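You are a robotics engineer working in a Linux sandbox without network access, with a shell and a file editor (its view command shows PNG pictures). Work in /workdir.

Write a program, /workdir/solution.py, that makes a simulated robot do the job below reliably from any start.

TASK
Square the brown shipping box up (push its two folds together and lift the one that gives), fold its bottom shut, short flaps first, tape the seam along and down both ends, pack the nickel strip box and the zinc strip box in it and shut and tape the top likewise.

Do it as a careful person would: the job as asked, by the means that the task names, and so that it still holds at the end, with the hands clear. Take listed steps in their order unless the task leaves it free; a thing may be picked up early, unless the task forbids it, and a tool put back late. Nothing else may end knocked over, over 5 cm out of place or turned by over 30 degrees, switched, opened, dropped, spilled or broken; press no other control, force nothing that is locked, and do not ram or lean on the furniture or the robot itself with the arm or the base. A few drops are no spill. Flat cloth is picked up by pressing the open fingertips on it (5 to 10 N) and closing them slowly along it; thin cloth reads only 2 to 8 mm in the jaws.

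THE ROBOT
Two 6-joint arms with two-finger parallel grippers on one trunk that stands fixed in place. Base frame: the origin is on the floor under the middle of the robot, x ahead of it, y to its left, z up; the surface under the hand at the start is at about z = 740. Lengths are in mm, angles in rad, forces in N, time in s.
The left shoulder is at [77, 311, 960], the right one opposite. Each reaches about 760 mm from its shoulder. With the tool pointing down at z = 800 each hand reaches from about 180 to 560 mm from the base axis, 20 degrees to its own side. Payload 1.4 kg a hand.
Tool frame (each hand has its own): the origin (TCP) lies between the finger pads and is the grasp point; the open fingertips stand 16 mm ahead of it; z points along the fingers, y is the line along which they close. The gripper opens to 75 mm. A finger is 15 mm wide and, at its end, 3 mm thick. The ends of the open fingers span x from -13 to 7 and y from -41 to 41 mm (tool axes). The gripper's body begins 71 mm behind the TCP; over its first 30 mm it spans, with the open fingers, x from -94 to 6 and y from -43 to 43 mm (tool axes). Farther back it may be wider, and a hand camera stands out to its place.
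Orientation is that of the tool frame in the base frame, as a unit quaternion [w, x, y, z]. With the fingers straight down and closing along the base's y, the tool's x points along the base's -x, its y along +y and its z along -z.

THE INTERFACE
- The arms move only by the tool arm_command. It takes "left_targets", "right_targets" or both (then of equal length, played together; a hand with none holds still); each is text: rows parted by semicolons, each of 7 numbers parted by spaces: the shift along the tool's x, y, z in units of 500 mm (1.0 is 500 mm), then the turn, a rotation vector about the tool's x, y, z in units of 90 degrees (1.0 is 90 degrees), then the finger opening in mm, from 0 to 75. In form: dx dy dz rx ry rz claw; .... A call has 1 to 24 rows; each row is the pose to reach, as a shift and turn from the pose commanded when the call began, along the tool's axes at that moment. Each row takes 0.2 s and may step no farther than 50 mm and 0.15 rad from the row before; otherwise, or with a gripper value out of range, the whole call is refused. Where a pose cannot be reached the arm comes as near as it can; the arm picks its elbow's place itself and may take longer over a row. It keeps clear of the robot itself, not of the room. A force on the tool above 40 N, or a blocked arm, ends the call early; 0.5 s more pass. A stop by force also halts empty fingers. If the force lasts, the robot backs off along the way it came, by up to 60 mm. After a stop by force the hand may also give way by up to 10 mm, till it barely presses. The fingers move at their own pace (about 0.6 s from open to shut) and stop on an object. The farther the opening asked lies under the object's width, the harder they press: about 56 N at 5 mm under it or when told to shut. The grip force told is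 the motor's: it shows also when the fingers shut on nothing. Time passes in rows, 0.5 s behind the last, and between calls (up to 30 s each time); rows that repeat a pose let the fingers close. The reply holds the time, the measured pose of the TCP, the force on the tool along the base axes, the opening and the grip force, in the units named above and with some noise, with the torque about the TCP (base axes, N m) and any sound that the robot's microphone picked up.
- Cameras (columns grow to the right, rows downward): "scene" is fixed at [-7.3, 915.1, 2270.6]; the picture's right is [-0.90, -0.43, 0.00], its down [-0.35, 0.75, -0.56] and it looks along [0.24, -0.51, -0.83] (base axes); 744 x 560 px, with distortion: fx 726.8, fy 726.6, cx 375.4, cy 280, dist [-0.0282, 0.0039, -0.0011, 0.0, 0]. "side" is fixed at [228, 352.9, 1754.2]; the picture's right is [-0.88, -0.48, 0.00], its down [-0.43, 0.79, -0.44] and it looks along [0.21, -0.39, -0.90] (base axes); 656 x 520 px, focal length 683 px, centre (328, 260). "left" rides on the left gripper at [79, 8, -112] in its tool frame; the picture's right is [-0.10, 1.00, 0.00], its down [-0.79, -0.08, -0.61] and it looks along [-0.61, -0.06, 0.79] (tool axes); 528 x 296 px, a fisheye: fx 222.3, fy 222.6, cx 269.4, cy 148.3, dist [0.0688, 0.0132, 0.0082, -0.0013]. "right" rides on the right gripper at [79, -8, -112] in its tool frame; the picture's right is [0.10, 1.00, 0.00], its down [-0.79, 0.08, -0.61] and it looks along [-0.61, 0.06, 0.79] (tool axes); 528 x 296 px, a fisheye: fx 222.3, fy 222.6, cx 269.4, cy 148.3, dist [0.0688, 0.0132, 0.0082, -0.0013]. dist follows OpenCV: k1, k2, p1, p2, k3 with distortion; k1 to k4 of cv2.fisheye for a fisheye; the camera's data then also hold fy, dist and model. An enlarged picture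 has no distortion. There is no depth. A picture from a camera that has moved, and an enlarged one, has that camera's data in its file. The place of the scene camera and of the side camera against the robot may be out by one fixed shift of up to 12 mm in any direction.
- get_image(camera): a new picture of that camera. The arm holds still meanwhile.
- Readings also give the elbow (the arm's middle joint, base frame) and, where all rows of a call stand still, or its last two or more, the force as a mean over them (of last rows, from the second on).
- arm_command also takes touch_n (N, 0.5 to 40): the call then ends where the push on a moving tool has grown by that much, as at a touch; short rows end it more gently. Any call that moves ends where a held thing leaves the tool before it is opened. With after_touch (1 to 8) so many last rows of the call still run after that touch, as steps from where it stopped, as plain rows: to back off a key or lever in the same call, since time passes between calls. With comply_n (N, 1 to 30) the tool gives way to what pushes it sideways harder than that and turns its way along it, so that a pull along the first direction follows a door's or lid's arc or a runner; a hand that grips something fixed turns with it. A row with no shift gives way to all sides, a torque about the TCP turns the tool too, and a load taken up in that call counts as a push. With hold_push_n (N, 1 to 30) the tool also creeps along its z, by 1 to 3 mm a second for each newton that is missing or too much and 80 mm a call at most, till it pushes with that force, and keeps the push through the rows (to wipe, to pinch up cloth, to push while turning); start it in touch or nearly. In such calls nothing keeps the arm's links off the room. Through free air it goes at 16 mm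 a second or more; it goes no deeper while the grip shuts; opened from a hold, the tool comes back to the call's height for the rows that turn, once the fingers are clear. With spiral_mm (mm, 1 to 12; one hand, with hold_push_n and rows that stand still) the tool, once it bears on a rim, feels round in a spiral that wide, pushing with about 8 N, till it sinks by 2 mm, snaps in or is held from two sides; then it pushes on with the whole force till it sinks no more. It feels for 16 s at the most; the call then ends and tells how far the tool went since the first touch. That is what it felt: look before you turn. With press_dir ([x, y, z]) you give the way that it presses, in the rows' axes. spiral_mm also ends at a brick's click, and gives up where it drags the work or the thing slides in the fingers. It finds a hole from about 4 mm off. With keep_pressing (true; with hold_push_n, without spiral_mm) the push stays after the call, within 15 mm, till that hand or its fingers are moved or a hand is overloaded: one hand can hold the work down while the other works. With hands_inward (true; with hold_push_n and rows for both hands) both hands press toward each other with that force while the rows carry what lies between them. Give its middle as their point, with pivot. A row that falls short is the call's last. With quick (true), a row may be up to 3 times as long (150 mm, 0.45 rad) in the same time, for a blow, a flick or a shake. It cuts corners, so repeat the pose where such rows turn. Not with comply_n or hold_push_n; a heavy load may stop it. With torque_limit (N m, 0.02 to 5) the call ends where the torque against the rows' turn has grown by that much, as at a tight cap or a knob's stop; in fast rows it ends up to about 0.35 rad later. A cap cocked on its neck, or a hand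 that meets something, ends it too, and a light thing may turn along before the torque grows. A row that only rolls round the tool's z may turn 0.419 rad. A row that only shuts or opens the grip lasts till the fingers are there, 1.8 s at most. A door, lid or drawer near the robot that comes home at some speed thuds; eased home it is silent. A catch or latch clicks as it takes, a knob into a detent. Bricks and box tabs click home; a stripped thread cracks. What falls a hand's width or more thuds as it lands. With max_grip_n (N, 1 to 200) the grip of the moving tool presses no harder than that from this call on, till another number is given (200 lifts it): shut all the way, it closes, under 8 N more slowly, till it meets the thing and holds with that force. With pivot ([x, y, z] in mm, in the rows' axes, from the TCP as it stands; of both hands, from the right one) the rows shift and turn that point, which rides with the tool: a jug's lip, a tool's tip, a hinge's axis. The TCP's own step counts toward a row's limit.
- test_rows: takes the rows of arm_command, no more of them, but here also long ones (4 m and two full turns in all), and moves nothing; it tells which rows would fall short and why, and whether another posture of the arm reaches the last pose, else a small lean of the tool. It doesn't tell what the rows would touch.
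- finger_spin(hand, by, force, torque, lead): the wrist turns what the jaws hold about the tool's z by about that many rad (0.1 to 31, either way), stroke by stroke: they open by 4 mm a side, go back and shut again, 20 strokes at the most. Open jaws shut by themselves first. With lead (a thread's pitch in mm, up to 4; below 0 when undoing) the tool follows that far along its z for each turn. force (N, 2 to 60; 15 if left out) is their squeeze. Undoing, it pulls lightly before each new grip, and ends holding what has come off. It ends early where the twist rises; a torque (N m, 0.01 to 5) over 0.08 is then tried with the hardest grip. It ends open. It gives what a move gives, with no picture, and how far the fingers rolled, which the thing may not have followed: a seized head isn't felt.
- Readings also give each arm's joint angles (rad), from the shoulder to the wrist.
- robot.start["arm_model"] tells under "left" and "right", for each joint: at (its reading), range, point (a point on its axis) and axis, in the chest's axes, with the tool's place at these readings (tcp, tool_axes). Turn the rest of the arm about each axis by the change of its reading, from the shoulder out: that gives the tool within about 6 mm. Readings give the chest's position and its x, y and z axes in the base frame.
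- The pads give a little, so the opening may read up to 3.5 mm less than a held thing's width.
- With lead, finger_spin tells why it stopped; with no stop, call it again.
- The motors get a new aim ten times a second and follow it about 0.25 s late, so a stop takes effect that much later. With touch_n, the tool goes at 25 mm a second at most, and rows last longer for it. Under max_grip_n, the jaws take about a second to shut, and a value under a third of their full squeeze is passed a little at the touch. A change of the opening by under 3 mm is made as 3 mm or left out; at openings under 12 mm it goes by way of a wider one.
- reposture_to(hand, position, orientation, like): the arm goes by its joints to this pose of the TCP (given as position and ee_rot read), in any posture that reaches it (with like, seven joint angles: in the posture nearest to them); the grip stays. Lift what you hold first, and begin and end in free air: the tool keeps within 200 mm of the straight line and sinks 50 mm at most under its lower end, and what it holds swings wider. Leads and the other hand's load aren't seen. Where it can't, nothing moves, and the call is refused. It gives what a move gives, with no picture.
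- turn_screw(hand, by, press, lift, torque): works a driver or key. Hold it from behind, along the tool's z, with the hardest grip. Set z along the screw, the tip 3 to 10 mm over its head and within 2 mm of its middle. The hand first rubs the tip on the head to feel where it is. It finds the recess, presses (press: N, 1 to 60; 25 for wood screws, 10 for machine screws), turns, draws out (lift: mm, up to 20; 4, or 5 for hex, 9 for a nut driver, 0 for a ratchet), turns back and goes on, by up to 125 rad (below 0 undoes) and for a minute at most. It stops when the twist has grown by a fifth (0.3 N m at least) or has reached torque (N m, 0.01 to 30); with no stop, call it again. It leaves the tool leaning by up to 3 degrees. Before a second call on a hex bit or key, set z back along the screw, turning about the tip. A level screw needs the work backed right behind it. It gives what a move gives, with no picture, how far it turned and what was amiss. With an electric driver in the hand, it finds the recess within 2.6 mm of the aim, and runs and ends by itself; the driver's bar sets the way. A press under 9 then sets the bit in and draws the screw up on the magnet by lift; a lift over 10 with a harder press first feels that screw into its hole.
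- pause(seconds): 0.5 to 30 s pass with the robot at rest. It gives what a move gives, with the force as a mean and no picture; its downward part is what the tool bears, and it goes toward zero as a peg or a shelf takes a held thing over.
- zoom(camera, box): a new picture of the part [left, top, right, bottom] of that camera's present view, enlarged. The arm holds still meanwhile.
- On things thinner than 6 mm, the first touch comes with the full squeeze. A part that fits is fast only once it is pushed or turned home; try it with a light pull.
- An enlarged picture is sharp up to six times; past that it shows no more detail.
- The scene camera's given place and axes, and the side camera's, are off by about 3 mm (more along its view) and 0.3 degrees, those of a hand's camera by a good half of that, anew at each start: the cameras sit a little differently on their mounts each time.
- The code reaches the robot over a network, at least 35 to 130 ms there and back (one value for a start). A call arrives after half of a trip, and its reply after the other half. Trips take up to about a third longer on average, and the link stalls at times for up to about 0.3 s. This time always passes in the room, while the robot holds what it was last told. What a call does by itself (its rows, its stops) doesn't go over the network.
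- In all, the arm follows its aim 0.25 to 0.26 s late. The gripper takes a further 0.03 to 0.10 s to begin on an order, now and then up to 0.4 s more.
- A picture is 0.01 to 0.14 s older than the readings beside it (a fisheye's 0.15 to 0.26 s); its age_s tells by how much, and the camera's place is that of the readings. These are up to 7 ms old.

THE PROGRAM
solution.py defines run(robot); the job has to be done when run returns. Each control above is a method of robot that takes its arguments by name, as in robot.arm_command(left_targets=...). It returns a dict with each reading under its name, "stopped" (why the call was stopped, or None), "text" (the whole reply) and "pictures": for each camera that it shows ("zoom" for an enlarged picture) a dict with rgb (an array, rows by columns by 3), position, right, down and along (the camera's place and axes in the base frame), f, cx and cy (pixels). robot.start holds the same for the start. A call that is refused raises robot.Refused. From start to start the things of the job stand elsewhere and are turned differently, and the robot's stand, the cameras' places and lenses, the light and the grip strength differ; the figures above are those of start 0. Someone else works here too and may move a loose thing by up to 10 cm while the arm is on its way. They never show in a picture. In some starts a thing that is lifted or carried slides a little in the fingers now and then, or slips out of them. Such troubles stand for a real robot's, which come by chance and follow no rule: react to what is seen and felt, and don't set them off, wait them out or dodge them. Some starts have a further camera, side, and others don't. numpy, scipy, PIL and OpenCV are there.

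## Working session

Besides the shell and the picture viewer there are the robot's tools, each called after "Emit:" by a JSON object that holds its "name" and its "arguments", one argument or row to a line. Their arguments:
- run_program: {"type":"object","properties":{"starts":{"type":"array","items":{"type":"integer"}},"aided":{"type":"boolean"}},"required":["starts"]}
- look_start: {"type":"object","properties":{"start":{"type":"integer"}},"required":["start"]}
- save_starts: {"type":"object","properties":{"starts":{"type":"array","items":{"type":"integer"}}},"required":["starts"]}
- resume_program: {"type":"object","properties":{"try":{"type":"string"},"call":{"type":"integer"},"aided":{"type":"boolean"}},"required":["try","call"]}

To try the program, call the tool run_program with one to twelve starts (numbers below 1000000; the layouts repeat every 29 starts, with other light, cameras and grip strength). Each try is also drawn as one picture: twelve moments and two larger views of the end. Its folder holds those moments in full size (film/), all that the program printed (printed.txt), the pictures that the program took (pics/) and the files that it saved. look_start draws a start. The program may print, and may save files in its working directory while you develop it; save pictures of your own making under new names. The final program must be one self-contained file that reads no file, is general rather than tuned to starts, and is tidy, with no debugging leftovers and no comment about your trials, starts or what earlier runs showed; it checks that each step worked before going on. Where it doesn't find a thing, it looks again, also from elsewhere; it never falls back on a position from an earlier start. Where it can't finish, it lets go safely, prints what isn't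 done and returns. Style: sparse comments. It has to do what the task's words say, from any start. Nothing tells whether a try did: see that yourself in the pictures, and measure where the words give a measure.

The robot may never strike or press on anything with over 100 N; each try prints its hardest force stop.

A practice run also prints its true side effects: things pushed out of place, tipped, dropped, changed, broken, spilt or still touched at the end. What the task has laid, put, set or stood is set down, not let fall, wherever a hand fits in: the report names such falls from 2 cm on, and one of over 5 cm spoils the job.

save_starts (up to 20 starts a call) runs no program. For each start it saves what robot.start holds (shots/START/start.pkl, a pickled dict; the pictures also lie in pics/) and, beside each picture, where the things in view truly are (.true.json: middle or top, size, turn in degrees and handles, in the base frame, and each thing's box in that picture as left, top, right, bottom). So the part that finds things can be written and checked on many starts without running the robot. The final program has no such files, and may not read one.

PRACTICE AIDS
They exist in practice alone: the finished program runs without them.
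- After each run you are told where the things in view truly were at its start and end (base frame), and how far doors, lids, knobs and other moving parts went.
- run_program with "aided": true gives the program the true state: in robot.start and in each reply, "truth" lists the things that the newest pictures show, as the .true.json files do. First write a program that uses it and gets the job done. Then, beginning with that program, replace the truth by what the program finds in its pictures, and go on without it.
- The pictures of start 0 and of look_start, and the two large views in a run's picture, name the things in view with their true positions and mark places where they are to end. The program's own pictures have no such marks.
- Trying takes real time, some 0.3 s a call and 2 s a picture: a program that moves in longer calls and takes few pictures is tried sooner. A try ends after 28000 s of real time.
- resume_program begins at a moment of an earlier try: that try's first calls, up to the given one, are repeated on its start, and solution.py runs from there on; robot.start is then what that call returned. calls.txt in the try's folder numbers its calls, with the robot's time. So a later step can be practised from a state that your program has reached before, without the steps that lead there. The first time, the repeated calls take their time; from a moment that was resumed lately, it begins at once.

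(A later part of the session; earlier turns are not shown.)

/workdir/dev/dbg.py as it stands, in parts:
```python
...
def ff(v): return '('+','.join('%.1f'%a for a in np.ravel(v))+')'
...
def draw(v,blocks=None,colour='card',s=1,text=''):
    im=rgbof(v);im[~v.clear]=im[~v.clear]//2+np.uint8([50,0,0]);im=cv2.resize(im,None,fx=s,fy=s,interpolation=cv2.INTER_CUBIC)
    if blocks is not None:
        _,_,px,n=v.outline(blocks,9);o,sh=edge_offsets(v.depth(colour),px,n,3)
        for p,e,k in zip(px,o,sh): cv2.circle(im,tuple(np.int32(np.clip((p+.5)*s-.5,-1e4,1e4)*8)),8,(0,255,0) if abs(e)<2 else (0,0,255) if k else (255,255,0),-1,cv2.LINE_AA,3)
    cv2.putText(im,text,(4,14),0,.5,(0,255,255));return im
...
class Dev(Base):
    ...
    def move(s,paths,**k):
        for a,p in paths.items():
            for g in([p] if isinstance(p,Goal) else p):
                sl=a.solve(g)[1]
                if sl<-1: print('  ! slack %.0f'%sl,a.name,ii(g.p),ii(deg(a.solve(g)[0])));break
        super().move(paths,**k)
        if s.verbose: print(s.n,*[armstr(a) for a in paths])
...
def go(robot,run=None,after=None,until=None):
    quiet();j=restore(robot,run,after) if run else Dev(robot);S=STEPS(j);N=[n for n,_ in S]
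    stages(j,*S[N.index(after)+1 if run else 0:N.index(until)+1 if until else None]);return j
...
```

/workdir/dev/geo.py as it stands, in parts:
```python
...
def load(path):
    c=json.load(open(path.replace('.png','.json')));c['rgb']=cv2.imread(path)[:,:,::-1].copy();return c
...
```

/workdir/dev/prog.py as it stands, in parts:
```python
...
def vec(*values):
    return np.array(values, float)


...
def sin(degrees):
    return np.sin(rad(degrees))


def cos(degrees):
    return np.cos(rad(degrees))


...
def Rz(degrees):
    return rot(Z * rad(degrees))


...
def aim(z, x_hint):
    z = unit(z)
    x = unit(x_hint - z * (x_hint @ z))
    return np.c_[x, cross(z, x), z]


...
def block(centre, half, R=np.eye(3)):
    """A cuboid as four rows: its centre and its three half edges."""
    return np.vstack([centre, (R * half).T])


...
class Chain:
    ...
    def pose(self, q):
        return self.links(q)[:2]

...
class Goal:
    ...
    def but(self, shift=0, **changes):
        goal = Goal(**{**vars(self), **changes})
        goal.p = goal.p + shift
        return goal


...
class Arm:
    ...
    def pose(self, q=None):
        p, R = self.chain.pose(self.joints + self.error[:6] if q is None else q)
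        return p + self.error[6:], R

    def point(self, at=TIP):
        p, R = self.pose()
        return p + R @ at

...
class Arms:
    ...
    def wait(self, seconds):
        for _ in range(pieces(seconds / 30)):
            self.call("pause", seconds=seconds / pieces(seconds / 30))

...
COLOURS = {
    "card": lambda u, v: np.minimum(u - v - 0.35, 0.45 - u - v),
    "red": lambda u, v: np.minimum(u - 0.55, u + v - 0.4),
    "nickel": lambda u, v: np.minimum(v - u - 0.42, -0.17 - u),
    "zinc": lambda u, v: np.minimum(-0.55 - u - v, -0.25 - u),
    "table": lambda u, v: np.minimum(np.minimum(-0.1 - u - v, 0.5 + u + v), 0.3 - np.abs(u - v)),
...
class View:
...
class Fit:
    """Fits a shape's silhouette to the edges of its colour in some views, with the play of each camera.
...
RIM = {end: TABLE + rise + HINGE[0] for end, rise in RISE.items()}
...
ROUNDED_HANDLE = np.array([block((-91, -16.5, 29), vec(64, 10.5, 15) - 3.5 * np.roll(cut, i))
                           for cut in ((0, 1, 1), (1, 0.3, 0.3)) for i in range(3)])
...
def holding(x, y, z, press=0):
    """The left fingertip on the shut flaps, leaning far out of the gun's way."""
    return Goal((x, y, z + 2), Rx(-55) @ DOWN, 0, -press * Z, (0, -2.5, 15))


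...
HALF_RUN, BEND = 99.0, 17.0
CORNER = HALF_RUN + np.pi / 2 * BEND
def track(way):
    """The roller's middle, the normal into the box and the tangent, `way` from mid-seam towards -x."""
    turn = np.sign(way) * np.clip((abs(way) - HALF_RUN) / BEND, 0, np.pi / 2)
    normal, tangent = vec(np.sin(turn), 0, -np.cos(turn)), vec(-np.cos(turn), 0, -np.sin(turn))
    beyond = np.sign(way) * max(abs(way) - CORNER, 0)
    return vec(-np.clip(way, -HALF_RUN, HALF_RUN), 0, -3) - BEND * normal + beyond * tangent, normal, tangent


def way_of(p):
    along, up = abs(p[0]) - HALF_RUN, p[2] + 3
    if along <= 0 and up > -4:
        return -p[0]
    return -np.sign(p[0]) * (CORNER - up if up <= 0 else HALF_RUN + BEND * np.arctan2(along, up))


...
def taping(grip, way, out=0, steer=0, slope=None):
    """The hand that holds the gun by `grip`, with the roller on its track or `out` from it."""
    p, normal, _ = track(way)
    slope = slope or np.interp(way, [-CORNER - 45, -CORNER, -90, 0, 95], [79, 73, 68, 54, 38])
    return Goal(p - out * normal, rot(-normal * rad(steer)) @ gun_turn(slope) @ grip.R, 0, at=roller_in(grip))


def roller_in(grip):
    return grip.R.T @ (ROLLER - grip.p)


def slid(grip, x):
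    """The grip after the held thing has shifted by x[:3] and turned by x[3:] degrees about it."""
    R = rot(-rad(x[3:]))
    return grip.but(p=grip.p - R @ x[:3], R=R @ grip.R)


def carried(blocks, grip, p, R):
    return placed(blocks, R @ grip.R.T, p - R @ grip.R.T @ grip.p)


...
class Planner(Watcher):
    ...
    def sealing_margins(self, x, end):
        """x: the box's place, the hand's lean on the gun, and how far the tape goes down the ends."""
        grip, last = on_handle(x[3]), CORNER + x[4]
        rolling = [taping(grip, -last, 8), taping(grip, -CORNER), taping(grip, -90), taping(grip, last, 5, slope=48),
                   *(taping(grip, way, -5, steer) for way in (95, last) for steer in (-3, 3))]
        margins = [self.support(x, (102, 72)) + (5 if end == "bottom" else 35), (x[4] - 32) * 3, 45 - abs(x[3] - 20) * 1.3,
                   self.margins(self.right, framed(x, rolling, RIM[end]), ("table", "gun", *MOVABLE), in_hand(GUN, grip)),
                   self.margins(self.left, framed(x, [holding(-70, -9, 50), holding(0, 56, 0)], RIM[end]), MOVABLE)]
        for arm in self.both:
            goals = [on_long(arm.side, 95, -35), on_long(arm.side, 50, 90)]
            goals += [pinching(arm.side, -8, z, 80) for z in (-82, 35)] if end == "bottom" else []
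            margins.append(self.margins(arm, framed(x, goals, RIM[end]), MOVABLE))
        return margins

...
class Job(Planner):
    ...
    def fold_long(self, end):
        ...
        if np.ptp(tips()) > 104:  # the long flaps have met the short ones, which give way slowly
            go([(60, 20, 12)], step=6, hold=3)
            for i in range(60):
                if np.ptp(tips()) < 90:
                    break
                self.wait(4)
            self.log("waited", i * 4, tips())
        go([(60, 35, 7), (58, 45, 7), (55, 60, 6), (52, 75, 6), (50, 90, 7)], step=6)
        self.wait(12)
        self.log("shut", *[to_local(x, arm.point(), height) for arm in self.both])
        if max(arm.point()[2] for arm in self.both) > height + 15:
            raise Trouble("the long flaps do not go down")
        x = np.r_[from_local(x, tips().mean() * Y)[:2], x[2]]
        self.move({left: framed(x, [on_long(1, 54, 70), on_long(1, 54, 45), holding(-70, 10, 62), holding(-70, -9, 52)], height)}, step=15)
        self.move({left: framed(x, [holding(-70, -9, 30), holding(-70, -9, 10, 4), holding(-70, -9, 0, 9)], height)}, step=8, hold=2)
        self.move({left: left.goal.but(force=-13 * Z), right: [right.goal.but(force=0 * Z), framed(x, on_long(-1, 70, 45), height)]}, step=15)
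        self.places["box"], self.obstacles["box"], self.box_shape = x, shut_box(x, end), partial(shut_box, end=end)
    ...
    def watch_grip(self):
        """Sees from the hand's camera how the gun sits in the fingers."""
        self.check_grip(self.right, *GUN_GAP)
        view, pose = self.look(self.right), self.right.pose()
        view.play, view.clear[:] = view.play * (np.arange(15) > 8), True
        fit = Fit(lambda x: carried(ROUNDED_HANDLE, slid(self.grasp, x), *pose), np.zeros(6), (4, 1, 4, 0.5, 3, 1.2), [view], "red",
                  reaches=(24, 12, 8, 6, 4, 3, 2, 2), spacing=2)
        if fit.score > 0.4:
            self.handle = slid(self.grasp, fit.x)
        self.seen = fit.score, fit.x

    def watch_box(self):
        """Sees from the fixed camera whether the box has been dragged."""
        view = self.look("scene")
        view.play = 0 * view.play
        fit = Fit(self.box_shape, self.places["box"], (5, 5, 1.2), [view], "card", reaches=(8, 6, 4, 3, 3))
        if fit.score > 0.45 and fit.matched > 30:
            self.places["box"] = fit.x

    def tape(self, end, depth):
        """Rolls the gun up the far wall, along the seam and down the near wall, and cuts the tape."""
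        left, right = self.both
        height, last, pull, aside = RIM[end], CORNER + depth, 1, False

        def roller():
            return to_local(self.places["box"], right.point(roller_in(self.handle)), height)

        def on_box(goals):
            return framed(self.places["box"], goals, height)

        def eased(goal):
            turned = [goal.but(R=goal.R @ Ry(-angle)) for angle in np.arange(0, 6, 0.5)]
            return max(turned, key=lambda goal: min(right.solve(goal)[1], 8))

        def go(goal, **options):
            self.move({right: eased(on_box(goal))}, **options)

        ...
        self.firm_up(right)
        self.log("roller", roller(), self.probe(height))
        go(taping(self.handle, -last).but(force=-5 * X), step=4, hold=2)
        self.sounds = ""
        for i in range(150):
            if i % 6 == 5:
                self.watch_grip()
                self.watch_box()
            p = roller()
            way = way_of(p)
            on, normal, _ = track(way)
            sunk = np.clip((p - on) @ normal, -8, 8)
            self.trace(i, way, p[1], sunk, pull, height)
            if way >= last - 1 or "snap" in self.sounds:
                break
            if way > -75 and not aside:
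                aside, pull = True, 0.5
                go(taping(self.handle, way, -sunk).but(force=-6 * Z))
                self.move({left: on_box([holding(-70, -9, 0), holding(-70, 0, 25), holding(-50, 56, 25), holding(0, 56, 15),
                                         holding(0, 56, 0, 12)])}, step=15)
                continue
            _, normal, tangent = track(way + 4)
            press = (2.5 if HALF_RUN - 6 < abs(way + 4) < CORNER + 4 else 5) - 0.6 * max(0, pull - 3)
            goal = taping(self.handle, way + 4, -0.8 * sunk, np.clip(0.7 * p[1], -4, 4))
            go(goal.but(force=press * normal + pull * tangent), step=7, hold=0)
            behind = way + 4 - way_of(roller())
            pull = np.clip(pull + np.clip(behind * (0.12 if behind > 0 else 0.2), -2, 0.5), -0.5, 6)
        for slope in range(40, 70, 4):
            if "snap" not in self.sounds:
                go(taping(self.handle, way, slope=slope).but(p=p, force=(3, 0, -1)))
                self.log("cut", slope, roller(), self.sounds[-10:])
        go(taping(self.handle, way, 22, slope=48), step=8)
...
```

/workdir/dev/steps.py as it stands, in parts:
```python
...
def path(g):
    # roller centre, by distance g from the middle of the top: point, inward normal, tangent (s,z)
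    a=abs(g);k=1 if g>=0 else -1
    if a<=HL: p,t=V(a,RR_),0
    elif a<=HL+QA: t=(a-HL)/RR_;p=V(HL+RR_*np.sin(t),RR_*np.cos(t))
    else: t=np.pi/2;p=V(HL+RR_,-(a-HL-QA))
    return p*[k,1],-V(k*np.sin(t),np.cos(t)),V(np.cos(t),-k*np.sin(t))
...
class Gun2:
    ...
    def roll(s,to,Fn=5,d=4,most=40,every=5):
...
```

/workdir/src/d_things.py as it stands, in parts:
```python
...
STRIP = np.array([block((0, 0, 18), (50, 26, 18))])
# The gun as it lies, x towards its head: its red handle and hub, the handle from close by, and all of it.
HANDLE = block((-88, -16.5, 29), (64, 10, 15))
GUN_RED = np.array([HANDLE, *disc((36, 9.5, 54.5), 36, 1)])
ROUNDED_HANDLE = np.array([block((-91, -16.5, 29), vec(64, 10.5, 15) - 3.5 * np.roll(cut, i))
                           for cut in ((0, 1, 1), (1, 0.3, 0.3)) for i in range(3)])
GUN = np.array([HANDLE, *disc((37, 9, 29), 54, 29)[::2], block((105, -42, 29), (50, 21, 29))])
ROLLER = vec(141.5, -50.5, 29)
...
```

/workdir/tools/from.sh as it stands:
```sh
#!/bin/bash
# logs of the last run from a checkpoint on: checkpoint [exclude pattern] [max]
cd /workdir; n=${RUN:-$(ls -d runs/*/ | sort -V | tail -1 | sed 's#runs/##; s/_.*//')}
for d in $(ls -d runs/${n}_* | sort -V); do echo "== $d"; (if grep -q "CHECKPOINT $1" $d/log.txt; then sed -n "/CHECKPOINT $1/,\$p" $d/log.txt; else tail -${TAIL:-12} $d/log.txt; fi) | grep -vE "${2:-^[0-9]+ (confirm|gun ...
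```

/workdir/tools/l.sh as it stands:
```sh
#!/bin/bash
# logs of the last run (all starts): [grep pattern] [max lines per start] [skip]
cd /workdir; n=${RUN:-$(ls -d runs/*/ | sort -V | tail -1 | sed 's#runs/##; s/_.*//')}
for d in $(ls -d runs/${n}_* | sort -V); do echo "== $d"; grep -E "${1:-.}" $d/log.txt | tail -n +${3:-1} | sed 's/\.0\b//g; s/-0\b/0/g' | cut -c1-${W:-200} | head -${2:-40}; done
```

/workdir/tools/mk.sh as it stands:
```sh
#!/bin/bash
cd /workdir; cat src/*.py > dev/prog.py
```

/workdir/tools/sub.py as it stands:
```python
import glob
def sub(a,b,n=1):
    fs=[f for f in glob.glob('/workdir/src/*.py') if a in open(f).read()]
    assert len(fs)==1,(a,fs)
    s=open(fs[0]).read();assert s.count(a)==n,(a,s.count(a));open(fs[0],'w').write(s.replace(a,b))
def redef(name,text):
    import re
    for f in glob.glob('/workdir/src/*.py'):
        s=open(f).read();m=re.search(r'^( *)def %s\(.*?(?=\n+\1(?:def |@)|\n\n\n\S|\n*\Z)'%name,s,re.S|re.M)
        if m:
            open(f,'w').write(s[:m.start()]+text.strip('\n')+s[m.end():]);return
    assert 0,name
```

```bash
cd /workdir; W=220 tools/l.sh . 70
```

```text
== runs/074_start1
222 gun (374.8,-345.9,7.6) 1.00 164
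225 gun (374.3,-345,7.6) 0.93 85
226 at gun (-8.9,0.7,2.2)
231 down (-1.9,0.4,3.2) (0.2,0.1,0)
237 gun (465.1,-380.6,8.1) 0.99 189
240 gun (469.6,-380.5,7.4) 0.97 131
241 at gun (-1,0.2,-1.2)
CHECKPOINT gun bottom 243
251 roller (130,-2.3,-45.3) true(124,-6,-45) err(6,4,0) raw(4,1,1) box(0,3,0) seen 0.6 (1.8,-2.1,0.5,0.1)
259 -181/2/1:1 -182/2/2:1.5 -182/3/1:2 -180/5/2:2.2 -172/5/2:1.5 -162/8/-1:0.3 true(114,0,-41) err(3,7,1) raw(-2,1,2) box(0,2,0) seen 0.6 (2,-2.6,1.2,0.8)
267 -160/6/-1:0.5 -158/5/-1:0.7 -157/5/0:1 -156/5/0:1.4 -155/6/-1:1.8 -154/7/0:2.2 true(114,-4,-33) err(3,10,2) raw(-2,1,2) box(-1,2,0) seen 0.6 (1.7,-3.6,1.7,0.8)
275 -152/7/0:2.5 -144/7/0:1.7 -141/6/0:1.7 -137/6/1:1.8 -134/6/1:1.9 -129/5/1:1.8 true(114,-3,-8) err(1,8,1) raw(-3,-1,2) box(-2,2,-1) seen 0.6 (1.6,-3.1,1.7,0.7)
283 -128/6/0:2 -117/8/-1:0.8 -109/6/-1:0 -115/-1/1:0.5 -116/0/0:1 -113/1/-1:1.1 true(108,-6,10) err(3,7,-1) raw(-1,-1,0) box(-1,2,0) seen 0.6 (1.7,-2.8,1.6,0.6)
291 -116/-2/1:1.6 -115/1/1:2 -112/-1/-1:2.1 -106/6/-2:1.6 -89/4/-2:0.4 -81/2/-1:0.5 true(78,-2,17) err(3,4,-2) raw(-1,-2,-2) box(0,3,0) seen 0.6 (1.6,-2.4,1.1,0.6)
300 -80/2/-1:0.1 -80/3/-2:0.3 -77/2/0:0.5 -73/2/-1:0.4 -71/2/0:0.5 -72/1/-1:1 true(67,0,17) err(4,1,-2) raw(0,-5,-2) box(1,2,0) seen 0.6 (1.6,-2.4,1.1,0.8)
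308 -66/2/-1:0.7 -64/1/-1:0.9 -56/2/-1:0.2 -52/1/-1:0.2 -48/1/0:0.2 -46/0/0:0.3 true(41,-1,18) err(5,1,-3) raw(1,-4,-3) box(1,2,0) seen 0.6 (1.4,-2,1,0.7)
316 -43/0/-1:0.4 -39/1/-1:0.5 -37/1/-1:0.7 -33/1/0:0.7 -29/0/0:0.7 -25/0/0:0.6 true(20,-1,17) err(5,1,-3) raw(0,-4,-3) box(0,2,0) seen 0.6 (2,-2.2,0.8,0.7)
324 -22/0/0:0.7 -15/0/0:0.2 -10/0/1:0.1 -6/0/0:0 -4/0/0:0.1 -1/1/0:0.2 true(-3,-2,18) err(4,3,-4) raw(-1,-3,-5) box(0,2,0) seen 0.6 (1.6,-2.4,1.1,1)
332 2/1/-1:0.4 6/1/0:0.3 12/1/0:0 14/1/0:0.2 17/1/0:0.3 21/4/0:0.3 true(-27,-2,17) err(6,6,-3) raw(0,-3,-5) box(0,2,0) seen 0.6 (1.4,-3.1,1.7,1)
340 23/3/0:0.6 34/4/1:0.5 37/1/0:0.4 44/1/1:0.5 47/0/0:0.4 51/0/1:0.5 true(-57,-6,17) err(6,6,-4) raw(1,-3,-6) box(0,1,0) seen 0.6 (1.2,-3.3,1.8,1.1)
348 53/-1/0:0.3 59/1/0:0.5 60/-3/-1:0.2 68/1/1:0.5 67/-1/2:0 75/0/4:0.5 true(-80,-6,17) err(5,6,-6) raw(-1,-2,-8) box(0,1,0) seen 0.6 (2,-2.7,1.5,0.8)
356 76/-2/2:0.1 83/1/5:0.5 82/0/3:0 87/-2/3:0.2 92/0/5:0.5 90/-1/3:0 true(-98,-5,18) err(8,4,-7) raw(3,-5,-9) box(0,1,-1) seen 0.6 (1.5,-2.7,1.6,0.9)
364 103/-5/8:0.5 112/-8/8:0.5 102/-4/8:0 125/-7/8:0.5 103/-1/8:0 122/-6/8:0.5 true(-110,-10,6) err(6,5,-8) raw(2,-2,-9) box(0,1,-1) seen 0.6 (1.5,-2.4,1.4,0.4)
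372 98/-2/6:0 127/-6/8:0.5 99/1/8:0 99/2/7:0.4 126/-2/8:0.5 107/-14/8:0 true(-107,-5,9) err(6,-9,-8) raw(3,-5,-9) box(0,1,-1) seen 0.5 (2.1,0.7,0.8,0.2)
380 115/-9/8:0.5 102/-6/8:0 128/-5/8:0.5 102/7/8:0 93/-1/3:0.5 132/0/4:0.5 true(-117,2,-1) err(5,-2,-8) raw(4,-3,-7) box(1,1,-1) seen 0.5 (2.2,0.6,0.2,0.4)
388 97/4/8:0 104/2/8:0.5 106/-5/8:0.2 111/-11/8:0.3 109/-7/8:0.2 109/-12/8:0.4 true(-109,0,8) err(7,-12,-7) raw(5,-6,-7) box(1,1,0) seen 0.6 (2.4,1,-1.3,0.1)
396 126/-4/8:0.5 110/-2/8:0 97/-5/6:0.5 131/-4/4:0.5 137/-6/8:0.5 140/8/8:0.4 true(-117,12,-12) err(9,-4,-6) raw(7,-6,-5) box(1,1,0) seen 0.5 (2,0.9,0.4,0.2)
404 137/3/8:0.1 136/2/8:0.6 142/-5/8:0.2 150/-5/8:0.5 151/-4/8:0.1 155/3/7:0.1 true(-115,6,-24) err(6,-3,-8) raw(5,-7,-7) box(1,1,0) seen 0.5 (1.8,-1.4,0.7,0.3)
408 ** 'right hand out of reach, approached as far as the arm can' row 2 (row 2: the arm would meet the robot's body; short by 3 mm and 0.035 rad)
409 ** 'right hand out of reach, approached as far as the arm can' row 1 (row 1: the arm would meet the robot's body; short by 5 mm and 0.052 rad)
412 158/3/7:0.1 158/0/8:0.5 167/-3/8:0.5 168/-2/8:0.1 167/-2/8:0.4 164/-4/8:0.9 true(-116,2,-37) err(8,-7,-5) raw(6,-6,-5) box(1,1,-1) seen 0.5 (2.1,0.6,0.3,0)
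417 cut 40 (-107.3,2.5,-54.3) pripriprip
418 cut 44 (-109,5.7,-51.6) pripriprip
419 ** snap 
419 cut 48 (-108.8,5.5,-50.5) ripripsnap
CHECKPOINT tape bottom 422
427 down (2.4,-1.9,2.8) (0.4,0.1,0)
CHECKPOINT lay bottom 430
437 box (391.3,-124.4,10.1) 0.84 281 (1.1,0.6,1.3)
     T front(377,-50,856) yaw -170 tilt 90 shear 89 B 90/90/87/90 T 0/0/1/0
442 confirm (-1,0.1,0.4) 0.84 [[58 62] [54 60] [95 124]]
446 pinch 68.9 (391,-122.8,10.1)
454 swing (391,-122.8,10.1,935) 1.50 (2.3,0.4,2.9)
460 swing (333,-62.2,0,935) 4.4 (-1.2,0.1,0.8)
465 swing (333,-62.2,0,870.1) 3.3 (-1.1,0.1,-1.7)
468 swing (365,-62.2,0,851.4) 3.1 (2.6,0.1,0)
470 swing (383.5,-62.2,0,835.9) 1.96 (0.4,0.1,0.6)
472 swing (395.6,-62.2,0,822.1) 1.75 (0.3,0.1,-1.2)
CHECKPOINT over 475
```

```bash
cd /workdir; cat > tools/gf2.py <<'E'
import sys;sys.path.insert(0,'/workdir/dev')
from dbg import *
run=sys.argv[1];j=Dev.__new__(Dev);j.__dict__=pickle.load(open('/workdir/runs/%s/ck_gun %s.pkl'%(run,sys.argv[2]),'rb'))
F=sorted(glob.glob('/workdir/runs/%s/pics/*_right.png'%run),key=lambda f:int(os.path.basename(f).split('_')[0]))
a=j.right;pose=a.pose();p0,R0=a.chain.pose(a.joints);ims=[]
COLOURS['gun']=lambda u,v:u-v-float(sys.argv[3])
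def view(f):
    d=json.load(open(f[:-4]+'.json'));d['rgb']=cv2.imread(f)[...,::-1]
    m=np.c_[vec(.1,1,0),vec(-.79,.08,-.61),vec(-.61,.06,.79)];M=aim(m[:,2],m[:,0])
    d.update(position=p0+R0@vec(79,-8,-112),along=R0@M[:,2],right=R0@M[:,0]);return View(j.eyes[a],d,[a])
SH=np.array([*ROUNDED_HANDLE,*[block((37,9,29),(54*cos(7.5),54*sin(7.5),24),Rz(t)) for t in range(0,180,15)]])
for i,f in enumerate(F[int(sys.argv[4]):int(sys.argv[5])]):
    a.held=np.zeros((0,3));v=view(f);v.play=v.play*0
    t=time.time();fit=Fit(lambda x:carried(SH,slid(j.grasp,x),*pose),np.zeros(6),(4,1,4,.5,3,1.2),[v],'gun',reaches=(24,12,8,6,4,3,2,2),spacing=2)
    print(os.path.basename(f)[:3],'%.2f'%fit.score,fit.matched,ff(fit.x),ff(j.grasp.R@(roller_in(slid(j.grasp,fit.x))-roller_in(j.grasp))),'%.1fs'%(time.time()-t))
    if i%4==0: ims.append(draw(v,fit.blocks,'gun',1)[:,150:420])
cv2.imwrite('/workdir/view/b.png',np.hstack(ims[:6]))
E
ls runs/074_start1/pics | grep right.png | tr '\n' ' '; python3 tools/gf2.py 074_start1 bottom 0.9 -24 -2
```

```text
260_right.png 263_right.png 275_right.png 278_right.png 285_right.png 289_right.png 297_right.png 305_right.png 313_right.png 321_right.png 329_right.png 338_right.png 346_right.png 354_right.png 362_right.png 370_right.png 378_right.png 386_right.png 394_right.png 402_right.png 410_right.png 418_right.png 426_right.png 434_right.png 442_right.png 450_right.png 474_right.png 481_right.png 285 0.92 101 (4.0,0.4,-2.7,-0.2,0.5,-0.4) (3.8,-1.0,-4.3) 0.7s
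289 0.92 97 (4.0,0.2,-2.7,-0.3,0.5,-0.6) (3.7,-1.7,-4.1) 0.7s
297 0.92 111 (4.0,-0.2,-2.8,-0.1,0.6,-0.3) (3.9,-1.0,-4.8) 0.7s
305 0.92 111 (3.9,-0.2,-2.8,-0.1,0.7,-0.2) (3.8,-1.0,-5.3) 0.7s
313 0.92 110 (3.8,-0.4,-3.0,-0.1,0.8,-0.3) (3.7,-1.6,-5.6) 0.7s
321 0.93 115 (3.3,-0.5,-3.1,-0.1,0.9,-0.4) (3.2,-1.7,-6.2) 0.8s
329 0.93 112 (4.5,-0.1,-2.5,-0.3,0.5,-0.0) (4.6,-0.2,-4.0) 0.7s
338 0.90 112 (3.8,-0.3,-3.3,-0.3,1.0,-0.3) (3.7,-1.2,-6.4) 0.7s
346 0.92 111 (3.9,-0.2,-2.9,-0.1,0.7,-0.3) (3.8,-1.1,-5.2) 0.7s
354 0.90 107 (4.4,-0.2,-2.8,-0.2,0.4,-0.3) (4.2,-1.4,-3.9) 0.7s
362 0.90 107 (4.2,-0.4,-2.6,-0.2,0.5,-0.4) (4.0,-1.8,-4.0) 0.7s
370 0.89 107 (5.2,-0.5,-2.6,-0.3,0.4,-0.5) (4.9,-2.2,-3.8) 0.7s
378 0.86 102 (5.1,-0.4,-2.9,-0.0,0.5,-0.5) (4.8,-2.2,-4.5) 0.7s
386 0.89 105 (5.2,-0.6,-2.9,-0.1,0.7,-0.6) (5.0,-2.5,-5.4) 0.7s
394 0.91 105 (5.0,-0.8,-2.4,-0.3,0.5,-0.6) (4.6,-2.8,-4.0) 0.7s
402 0.92 98 (3.9,-0.6,-2.5,-0.2,0.7,-0.7) (3.6,-3.0,-4.6) 0.7s
410 0.90 85 (4.1,-0.3,-2.4,-0.3,0.6,-0.8) (3.6,-3.1,-4.2) 0.7s
418 0.85 79 (6.2,-0.5,-3.0,-0.4,0.8,-1.0) (5.7,-3.7,-5.3) 0.7s
426 0.88 84 (5.2,-0.2,-2.6,-0.3,0.7,-0.8) (4.8,-3.0,-4.8) 0.7s
434 0.89 84 (4.1,-0.3,-2.2,-0.4,0.6,-1.0) (3.5,-3.7,-4.1) 0.7s
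442 0.94 87 (4.0,-0.2,-2.3,-0.4,0.8,-1.0) (3.4,-3.5,-4.9) 0.8s
450 0.93 88 (4.5,-0.3,-2.7,-0.4,1.0,-1.0) (4.0,-3.8,-5.9) 0.8s
```

View /workdir/view/b.png

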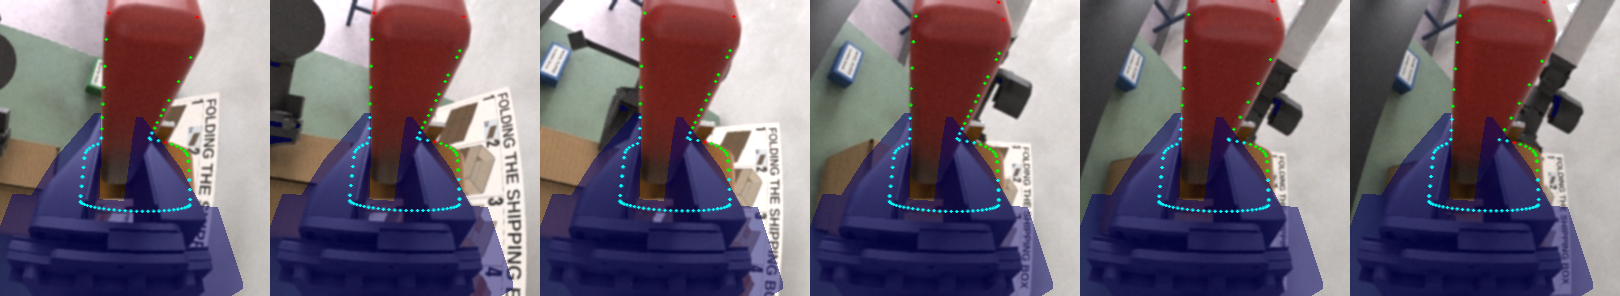

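View /workdir/runs/074_start1/film.png

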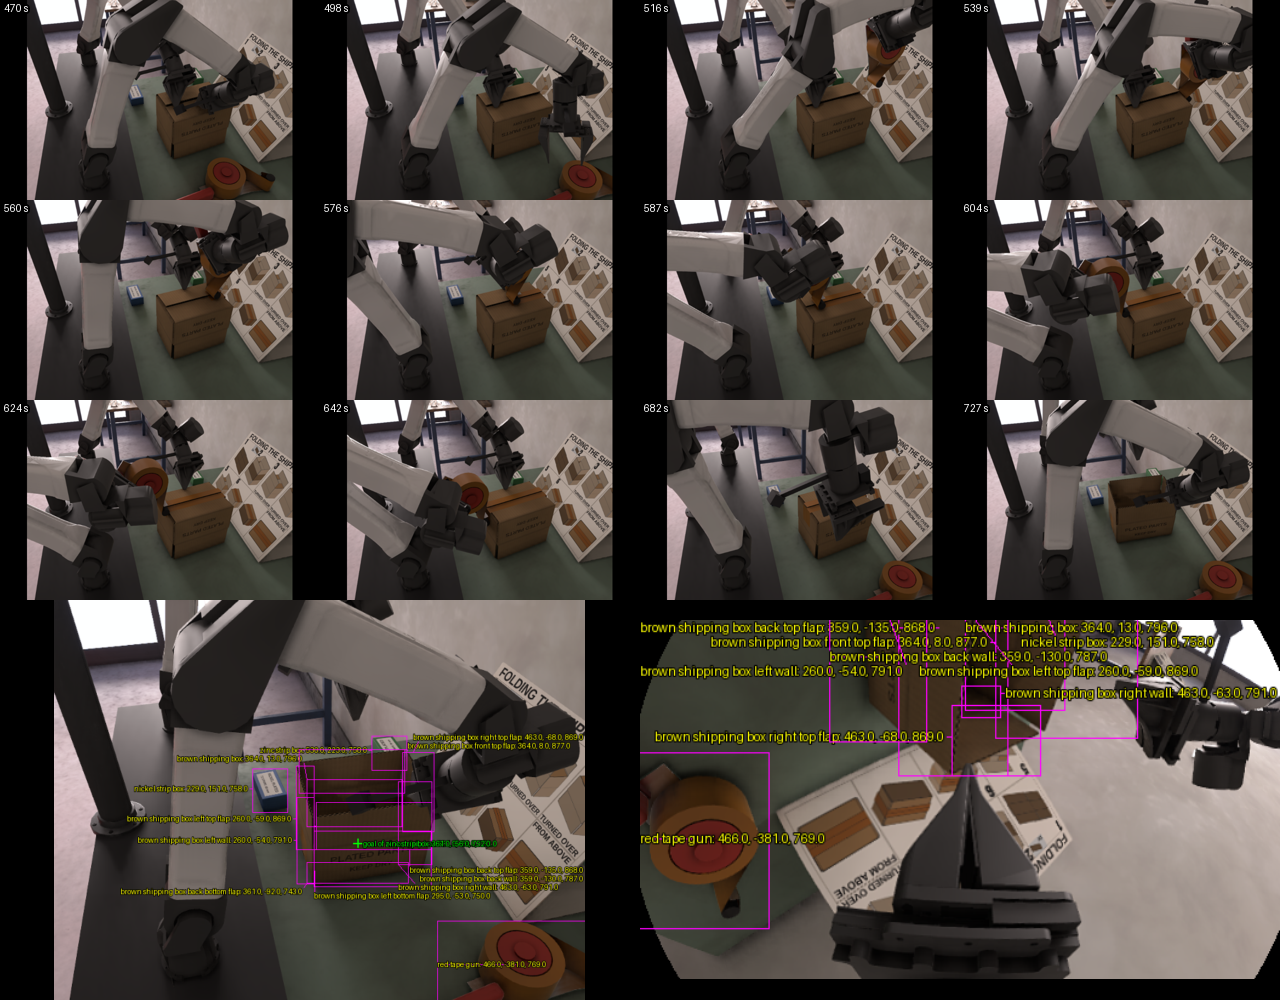

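```bash
cd /workdir; ls runs/074_start1/pics | grep png | tail -12 | tr '\n' ' '; python3 - <<'E'
import cv2,numpy as np,glob,os
F=sorted(glob.glob('/workdir/runs/074_start1/pics/*.png'),key=lambda f:int(os.path.basename(f).split('_')[0]))[-6:]
a=[cv2.imread(f) for f in F[:3]]
a[2]=cv2.resize(a[2][190:400,300:560],None,fx=2.82,fy=2.82,interpolation=cv2.INTER_CUBIC)[:592]
cv2.imwrite('view/a.png',np.hstack([np.vstack(a[:2]),a[2]]))
E
```

```text
434_right.png 435_scene.png 442_right.png 443_scene.png 450_right.png 451_scene.png 471_left.png 474_right.png 477_scene.png 480_left.png 481_right.png 482_scene.png 
```

View /workdir/view/a.png

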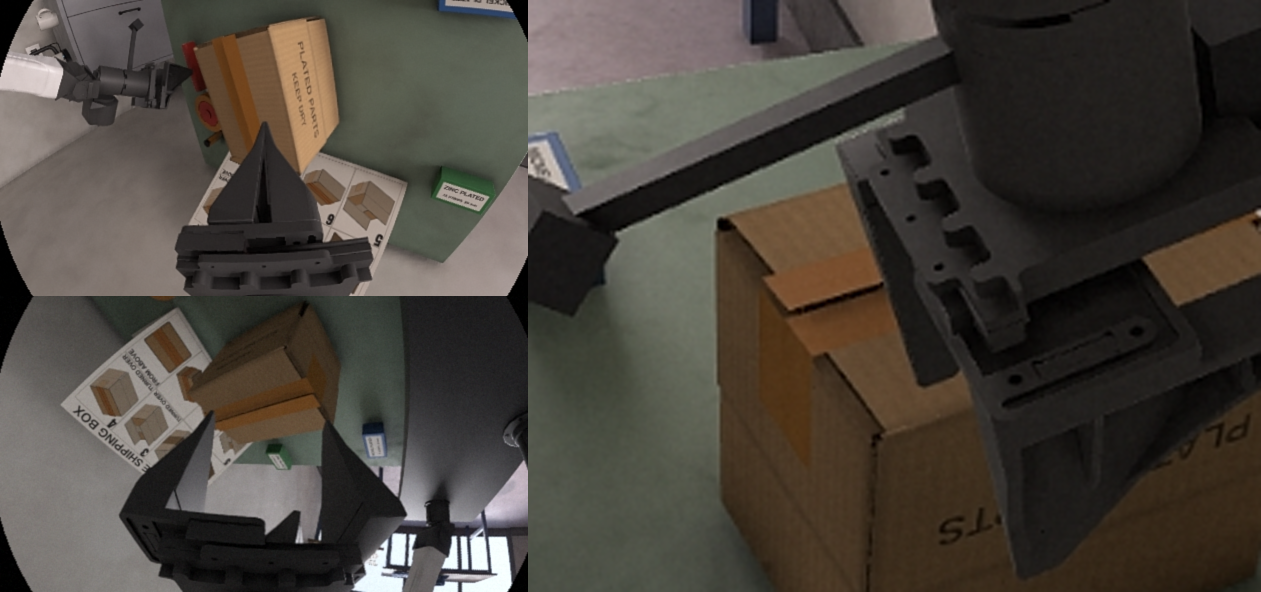

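```bash
cd /workdir; python3 - <<'E'
import sys;sys.path.insert(0,'tools')
from sub import *
sub('''# The gun as it lies, x towards its head: its red handle and hub, the handle from close by, and all of it.''','''# The gun as it lies, x towards its head: its red handle and hub, its handle and roll from close by, and all of it.''')
sub('''ROUNDED_HANDLE = np.array([block((-91, -16.5, 29), vec(64, 10.5, 15) - 3.5 * np.roll(cut, i))
                           for cut in ((0, 1, 1), (1, 0.3, 0.3)) for i in range(3)])
''','''GUN_NEAR = np.array([block((-89, -16.5, 29), vec(64, 10.5, 15) - 3.5 * np.roll(cut, i)) for cut in ((0, 1, 1), (1, 0.3, 0.3))
                     for i in range(3)] + disc((37, 9, 29), 54, 24, 12))
''')
redef('disc','''
def disc(centre, radius, half, count=6):
    return [block(centre, (radius * cos(90 / count), radius * sin(90 / count), half), Rz(180 * i / count)) for i in range(count)]
''')
sub('''    "nickel": lambda''','''    "gun": lambda u, v: u - v - 0.9,
    "nickel": lambda''')
sub('''        view.play, view.clear[:] = view.play * (np.arange(15) > 8), True
        fit = Fit(lambda x: carried(ROUNDED_HANDLE, slid(self.grasp, x), *pose), np.zeros(6), (4, 1, 4, 0.5, 3, 1.2), [view], "red",
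                  reaches=(24, 12, 8, 6, 4, 3, 2, 2), spacing=2)
        if fit.score > 0.4:''','''        view.play = 0 * view.play
        fit = Fit(lambda x: carried(GUN_NEAR, slid(self.grasp, x), *pose), np.zeros(6), (4, 1, 4, 0.5, 3, 1.2), [view], "gun",
                  reaches=(24, 12, 8, 6, 4, 3, 2), spacing=2)
        if fit.score > 0.65:''')
sub("height, last, pull, aside = RIM[end], CORNER + depth, 1, False","height, last, pull, aside, offset = RIM[end], CORNER + depth, 1, False, np.zeros(3)")
sub('''right.point(roller_in(self.handle)), height)

        def on_box''','''right.point(roller_in(self.handle)), height) - offset

        def on_box''')
sub("self.move({right: eased(on_box(goal))}, **options)","self.move({right: eased(on_box(goal.but(offset)))}, **options)")
sub('''            p = roller()
            way = way_of(p)
            on, normal, _ = track(way)
            sunk = np.clip((p - on) @ normal, -8, 8)
            self.trace(i, way, p[1], sunk, pull, height)
''','''            on, normal, _ = track(way_of(roller()))
            offset = np.clip(offset + 0.6 * normal * ((roller() - on) @ normal), -11, 11)
            p = roller()
            way = way_of(p)
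            self.trace(i, way, p[1], offset @ normal, pull, height)
''')
sub("go(taping(self.handle, way, -sunk).but(force=-6 * Z))","go(taping(self.handle, way).but(force=-8 * Z))")
sub('''holding(-50, 56, 25), holding(0, 56, 15),
                                         holding(0, 56, 0, 12)])}''','''holding(-50, 50, 25), holding(0, 50, 15),
                                         holding(0, 50, 0, 14)])}''')
sub("holding(0, 56, 0)], RIM","holding(0, 50, 0)], RIM")
sub('''            press = (2.5 if HALF_RUN - 6 < abs(way + 4) < CORNER + 4 else 5) - 0.6 * max(0, pull - 3)
            goal = taping(self.handle, way + 4, -0.8 * sunk, np.clip(0.7 * p[1], -4, 4))''','''            press = np.interp(abs(way + 4), (80, HALF_RUN - 4, CORNER, CORNER + 10), (7, 3, 3, 5)) - 0.6 * max(0, pull - 3)
            goal = taping(self.handle, way + 4, steer=np.clip(0.7 * p[1], -4, 4))''')
sub("self.wait(12)","self.wait(30)")
E
tools/mk.sh; cat > solution.py <<'E'
import sys;sys.path.insert(0,'/workdir/dev')
from dbg import *
def run(robot):
    go(robot)
E
```

```text
(no output)
```

Emit:
{"name": "run_program", "arguments": {
  "starts": [1,3],
  "aided": true
}}

```text
start 1: the program ran to its end; ended at 566 s after 289 calls; force stops 0; side effects: ct gun is still touched; picture: runs/075_start1/film.png
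truly, at the start (base frame, mm): brown shipping box middle [293.0, -8.0, 742.0], turned -67.0 degrees; nickel strip box middle [236.0, 174.0, 758.0], turned -59.0 degrees; brown shipping box inside top [257.0, -24.0, 813.0], turned -67.0 degrees; zinc strip box middle [372.0, 180.0, 758.0], turned -52.0 degrees; brown shipping box left wall middle [282.0, 19.0, 748.0], turned to 2.0 degrees (shut 90.0, open 0.0); brown shipping box left bottom flap middle [210.0, -11.0, 748.0], turned to 0.0 degrees (shut 90.0, open 0.0); brown shipping box front bottom flap middle [219.0, -40.0, 742.0], turned to 0.0 degrees (shut 90.0, open 0.0); brown shipping box back wall middle [349.0, -137.0, 751.0], turned to 178.0 degrees (shut 90.0, open 0.0); brown shipping box back bottom flap middle [274.0, -169.0, 751.0], turned to 0.0 degrees (shut 90.0, open 0.0); brown shipping box left top flap middle [353.0, 50.0, 748.0], turned to 0.0 degrees (shut 90.0, open 0.0); brown shipping box front top flap middle [368.0, 24.0, 742.0], turned to 0.0 degrees (shut 90.0, open 0.0); brown shipping box right wall middle [361.0, -165.0, 744.0], turned to 2.0 degrees (shut 90.0, open 0.0); brown shipping box right bottom flap middle [289.0, -195.0, 744.0], turned to -0.0 degrees (shut 90.0, open 0.0); brown shipping box back top flap middle [423.0, -105.0, 751.0], turned to 0.0 degrees (shut 90.0, open 0.0); brown shipping box right top flap middle [432.0, -134.0, 744.0], turned to -0.0 degrees (shut 90.0, open 0.0); red tape gun middle [375.0, -344.0, 769.0], turned 6.0 degrees
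truly, at the end (base frame, mm): brown shipping box middle [370.0, -42.0, 856.0], turned -172.0 degrees; nickel strip box middle [230.0, 198.0, 758.0], turned -85.0 degrees; brown shipping box inside top [380.0, -113.0, 896.0], turned -172.0 degrees; zinc strip box middle [530.0, 225.0, 758.0], turned 90.0 degrees; brown shipping box front bottom flap middle [375.0, -77.0, 902.0], turned to 90.0 degrees (shut 90.0, open 0.0); red tape gun middle [166.0, -137.0, 1114.0], turned 4.0 degrees; brown shipping box right bottom flap middle [314.0, -123.0, 898.0], turned to 89.7 degrees (shut 90.0, open 0.0); brown shipping box left bottom flap middle [445.0, -103.0, 898.0], turned to 89.7 degrees (shut 90.0, open 0.0); brown shipping box back bottom flap middle [383.0, -149.0, 902.0], turned to 90.0 degrees (shut 90.0, open 0.0); brown shipping box right wall middle [278.0, -128.0, 856.0], turned to 89.0 degrees (shut 90.0, open 0.0); brown shipping box left wall middle [480.0, -99.0, 856.0], turned to 89.0 degrees (shut 90.0, open 0.0); brown shipping box back wall middle [388.0, -184.0, 856.0], turned to 91.0 degrees (shut 90.0, open 0.0); brown shipping box front top flap middle [370.0, -43.0, 775.0], turned to 1.9 degrees (shut 90.0, open 0.0); brown shipping box right top flap middle [278.0, -127.0, 779.0], turned to -0.0 degrees (shut 90.0, open 0.0); brown shipping box left top flap middle [480.0, -99.0, 779.0], turned to 0.0 degrees (shut 90.0, open 0.0); brown shipping box back top flap middle [388.0, -185.0, 775.0], turned to -0.8 degrees (shut 90.0, open 0.0)
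truly, parts that move: brown shipping box left wall turns from 90 (shut) to 0 (open) degrees: 2 at the start, 2 to 135 on the way, 89 at the end; brown shipping box left bottom flap turns from 90 (shut) to 0 (open) degrees: 0 at the start, 0 to 141.6 on the way, 89.7 at the end; brown shipping box front bottom flap turns from 90 (shut) to 0 (open) degrees: 0 at the start, -1.9 to 90.3 on the way, 90 at the end; brown shipping box back wall turns from 90 (shut) to 0 (open) degrees: 178 at the start, 45 to 178 on the way, 91 at the end; brown shipping box back bottom flap turns from 90 (shut) to 0 (open) degrees: 0 at the start, -4.8 to 90.4 on the way, 90 at the end; brown shipping box left top flap turns from 90 (shut) to 0 (open) degrees: 0 at the start, 0 to 0 on the way, 0 at the end; brown shipping box front top flap turns from 90 (shut) to 0 (open) degrees: 0 at the start, 0 to 4.6 on the way, 1.9 at the end; brown shipping box right wall turns from 90 (shut) to 0 (open) degrees: 2 at the start, 2 to 135 on the way, 89 at the end

start 3: the program ran to its end; ended at 544 s after 267 calls; force stops 0; side effects: ct gun is still touched; picture: runs/075_start3/film.png
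truly, at the start (base frame, mm): brown shipping box middle [379.0, -132.0, 742.0], turned -3.0 degrees; nickel strip box middle [305.0, 58.0, 758.0], turned -115.0 degrees; brown shipping box inside top [377.0, -171.0, 813.0], turned -3.0 degrees; zinc strip box middle [501.0, 96.0, 758.0], turned 38.0 degrees; brown shipping box left bottom flap middle [345.0, -207.0, 748.0], turned to 0.0 degrees (shut 90.0, open 0.0); brown shipping box left wall middle [349.0, -130.0, 748.0], turned to 2.0 degrees (shut 90.0, open 0.0); brown shipping box front bottom flap middle [375.0, -213.0, 742.0], turned to 0.0 degrees (shut 90.0, open 0.0); brown shipping box left top flap middle [353.0, -53.0, 748.0], turned to 0.0 degrees (shut 90.0, open 0.0); brown shipping box front top flap middle [383.0, -50.0, 742.0], turned to 0.0 degrees (shut 90.0, open 0.0); brown shipping box back wall middle [518.0, -139.0, 751.0], turned to 178.0 degrees (shut 90.0, open 0.0); brown shipping box back bottom flap middle [514.0, -220.0, 751.0], turned to 0.0 degrees (shut 90.0, open 0.0); brown shipping box back top flap middle [523.0, -57.0, 751.0], turned to 0.0 degrees (shut 90.0, open 0.0); brown shipping box right top flap middle [552.0, -63.0, 744.0], turned to -0.0 degrees (shut 90.0, open 0.0); box leaflet middle [733.0, -82.0, 873.0], turned -90.0 degrees; red tape gun middle [496.0, -489.0, 769.0], turned -3.0 degrees
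truly, at the end (base frame, mm): brown shipping box middle [400.0, -105.0, 856.0], turned 178.0 degrees; nickel strip box middle [308.0, 133.0, 758.0], turned 180.0 degrees; brown shipping box inside top [397.0, -176.0, 896.0], turned 178.0 degrees; zinc strip box middle [505.0, 157.0, 758.0], turned 0.0 degrees; brown shipping box right bottom flap middle [330.0, -174.0, 898.0], turned to 89.7 degrees (shut 90.0, open 0.0); red tape gun middle [191.0, -161.0, 1113.0], turned -6.0 degrees; brown shipping box back bottom flap middle [393.0, -212.0, 902.0], turned to 90.0 degrees (shut 90.0, open 0.0); brown shipping box front bottom flap middle [399.0, -140.0, 903.0], turned to 89.3 degrees (shut 90.0, open 0.0); brown shipping box right wall middle [294.0, -172.0, 856.0], turned to 88.8 degrees (shut 90.0, open 0.0); brown shipping box back wall middle [392.0, -248.0, 856.0], turned to 91.2 degrees (shut 90.0, open 0.0); brown shipping box left bottom flap middle [462.0, -179.0, 898.0], turned to 89.7 degrees (shut 90.0, open 0.0); brown shipping box right top flap middle [294.0, -172.0, 779.0], turned to 0.0 degrees (shut 90.0, open 0.0); brown shipping box left wall middle [498.0, -181.0, 856.0], turned to 88.8 degrees (shut 90.0, open 0.0); brown shipping box back top flap middle [392.0, -248.0, 775.0], turned to 0.0 degrees (shut 90.0, open 0.0); brown shipping box front top flap middle [400.0, -105.0, 775.0], turned to 1.0 degrees (shut 90.0, open 0.0); brown shipping box left top flap middle [498.0, -181.0, 779.0], turned to 0.0 degrees (shut 90.0, open 0.0)
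truly, parts that move: brown shipping box left bottom flap turns from 90 (shut) to 0 (open) degrees: 0 at the start, 0 to 142 on the way, 89.7 at the end; brown shipping box left wall turns from 90 (shut) to 0 (open) degrees: 2 at the start, 2 to 135 on the way, 88.8 at the end; brown shipping box front bottom flap turns from 90 (shut) to 0 (open) degrees: 0 at the start, -0.3 to 90.3 on the way, 89.3 at the end; brown shipping box left top flap turns from 90 (shut) to 0 (open) degrees: 0 at the start, 0 to 0 on the way, 0 at the end; brown shipping box front top flap turns from 90 (shut) to 0 (open) degrees: 0 at the start, 0 to 2.8 on the way, 1 at the end; brown shipping box back wall turns from 90 (shut) to 0 (open) degrees: 178 at the start, 45 to 178 on the way, 91.2 at the end; brown shipping box back bottom flap turns from 90 (shut) to 0 (open) degrees: 0 at the start, -2 to 90.4 on the way, 90 at the end; brown shipping box back top flap turns from 90 (shut) to 0 (open) degrees: 0 at the start, -1.6 to 1.5 on the way, 0 at the end
```

```bash
cd /workdir; W=200 tools/from.sh "gun bottom" "^[0-9]+ (confirm|gun|zinc|nickel|swing) " 60
```

```text
== runs/075_start1
CHECKPOINT gun bottom 228
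236 roller (129.6,6.7,-41.5) true(123,-8,-37) err(6,14,-4) raw(6,0,1) box(1,3,0) seen 0.8 (4.8,-6.3,2.3,0.5)
244 -171/6/3:1 -170/2/4:1.3 -167/5/5:1.4 -164/6/5:1.6 -161/6/5:1.7 -157/-2/5:1.9 true(115,-9,-35) err(-4,7,1) raw(-3,-2,3) box(0,2,0) seen 0.9 (2.3,-4.1,1.4,0.4)
252 -147/14/6:0.7 -146/4/6:1 -143/7/7:1.1 -140/6/7:1.3 -138/6/8:1.6 -136/2/7:1.7 true(115,-6,-13) err(-5,8,0) raw(-4,-2,2) box(-1,2,0) seen 0.8 (2.3,-4.1,1.6,0.5)
260 -123/13/7:0.1 -118/0/7:0.3 -117/3/7:0.1 -118/-4/7:0.6 -117/2/7:1 -117/6/7:1.5 true(108,-10,6) err(-2,16,-2) raw(-1,-4,1) box(0,2,0) seen 0.7 (1.5,-6.8,4,0.3)
268 -111/-3/7:0.9 -112/-3/7:1.4 -111/-3/8:1.7 -112/-3/8:2.2 -111/-3/8:2.6 -111/-3/8:3 true(102,-22,11) err(0,19,-3) raw(-1,-1,1) box(0,2,0) seen 0.7 (2,-7.1,3.8,0.2)
276 -111/-3/7:3.4 -111/-3/7:3.9 -110/-3/7:4.2 -110/-3/7:4.7 -110/-2/6:5.2 -80/-12/2:3.2 true(65,-22,14) err(6,10,-3) raw(8,2,0) box(1,2,0) seen 0.9 (2.2,-3.6,1.3,0.6)
285 -57/-5/4:1.2 -54/-4/6:0.5 -44/0/7:0.5 -44/-2/7:0 -41/-1/7:0.1 -40/-15/6:0.3 true(32,-19,14) err(0,3,-6) raw(1,9,-3) box(0,2,0) seen 1 (2.4,-3.7,-2.6,0.5)
286 ** snap, rip 
288 ** snap 
TROUBLE tape bottom the tape does not reach down the near end T front(370,-42,856) yaw -172 tilt 90 shear 89 B 90/90/90/90 T 0/0/2/-1
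CHECKPOINT fail 289
== runs/075_start3
CHECKPOINT gun bottom 214
222 roller (126.2,3.2,-48) true(128,6,-48) err(-1,-3,0) raw(4,-14,8) box(0,2,-1) seen 0.7 (6.5,0.9,3.7,-1.5)
230 -176/3/6:1 -177/3/8:1.5 -176/3/8:1.9 -171/4/8:1.8 -169/5/9:2.1 -167/3/8:2.3 true(114,4,-45) err(-6,0,1) raw(-2,-12,7) box(0,1,-1) seen 0.7 (6,0.7,3.6,-1.2)
238 -160/5/8:1.7 -156/5/9:1.7 -152/5/9:1.7 -147/4/9:1.4 -143/4/9:1.4 -141/5/9:1.6 true(114,2,-19) err(-7,2,1) raw(-3,-9,8) box(-1,3,-1) seen 0.7 (6.3,1.1,3.6,-1.2)
246 -138/4/9:1.8 -134/4/9:1.7 -128/5/8:1.2 -125/3/8:1.4 -119/5/7:1 -115/2/6:1 true(108,2,7) err(-3,0,0) raw(-1,-11,7) box(1,2,0) seen 0.7 (6.3,1.6,3.7,-1)
254 -116/1/7:1.5 -115/1/7:2 -115/1/7:2.4 -115/1/8:2.9 -115/1/8:3.4 -115/1/8:3.9 true(109,0,5) err(-5,1,0) raw(-3,-10,7) box(1,1,0) seen 0.8 (6,1.5,3.8,-1)
262 -114/2/7:4.2 -115/2/7:4.7 -112/2/6:4.9 -111/1/5:5.3 -109/2/4:5.5 -109/5/4:5.9 true(107,1,10) err(-7,5,1) raw(-5,-7,8) box(-1,3,1) seen 0.8 (6,1.1,3.9,0.9)
264 ** snap, rip 
266 ** snap 
TROUBLE tape bottom the tape does not reach down the near end T front(400,-105,856) yaw 178 tilt 90 shear 89 B 90/90/89/90 T 0/0/1/0
CHECKPOINT fail 267
```

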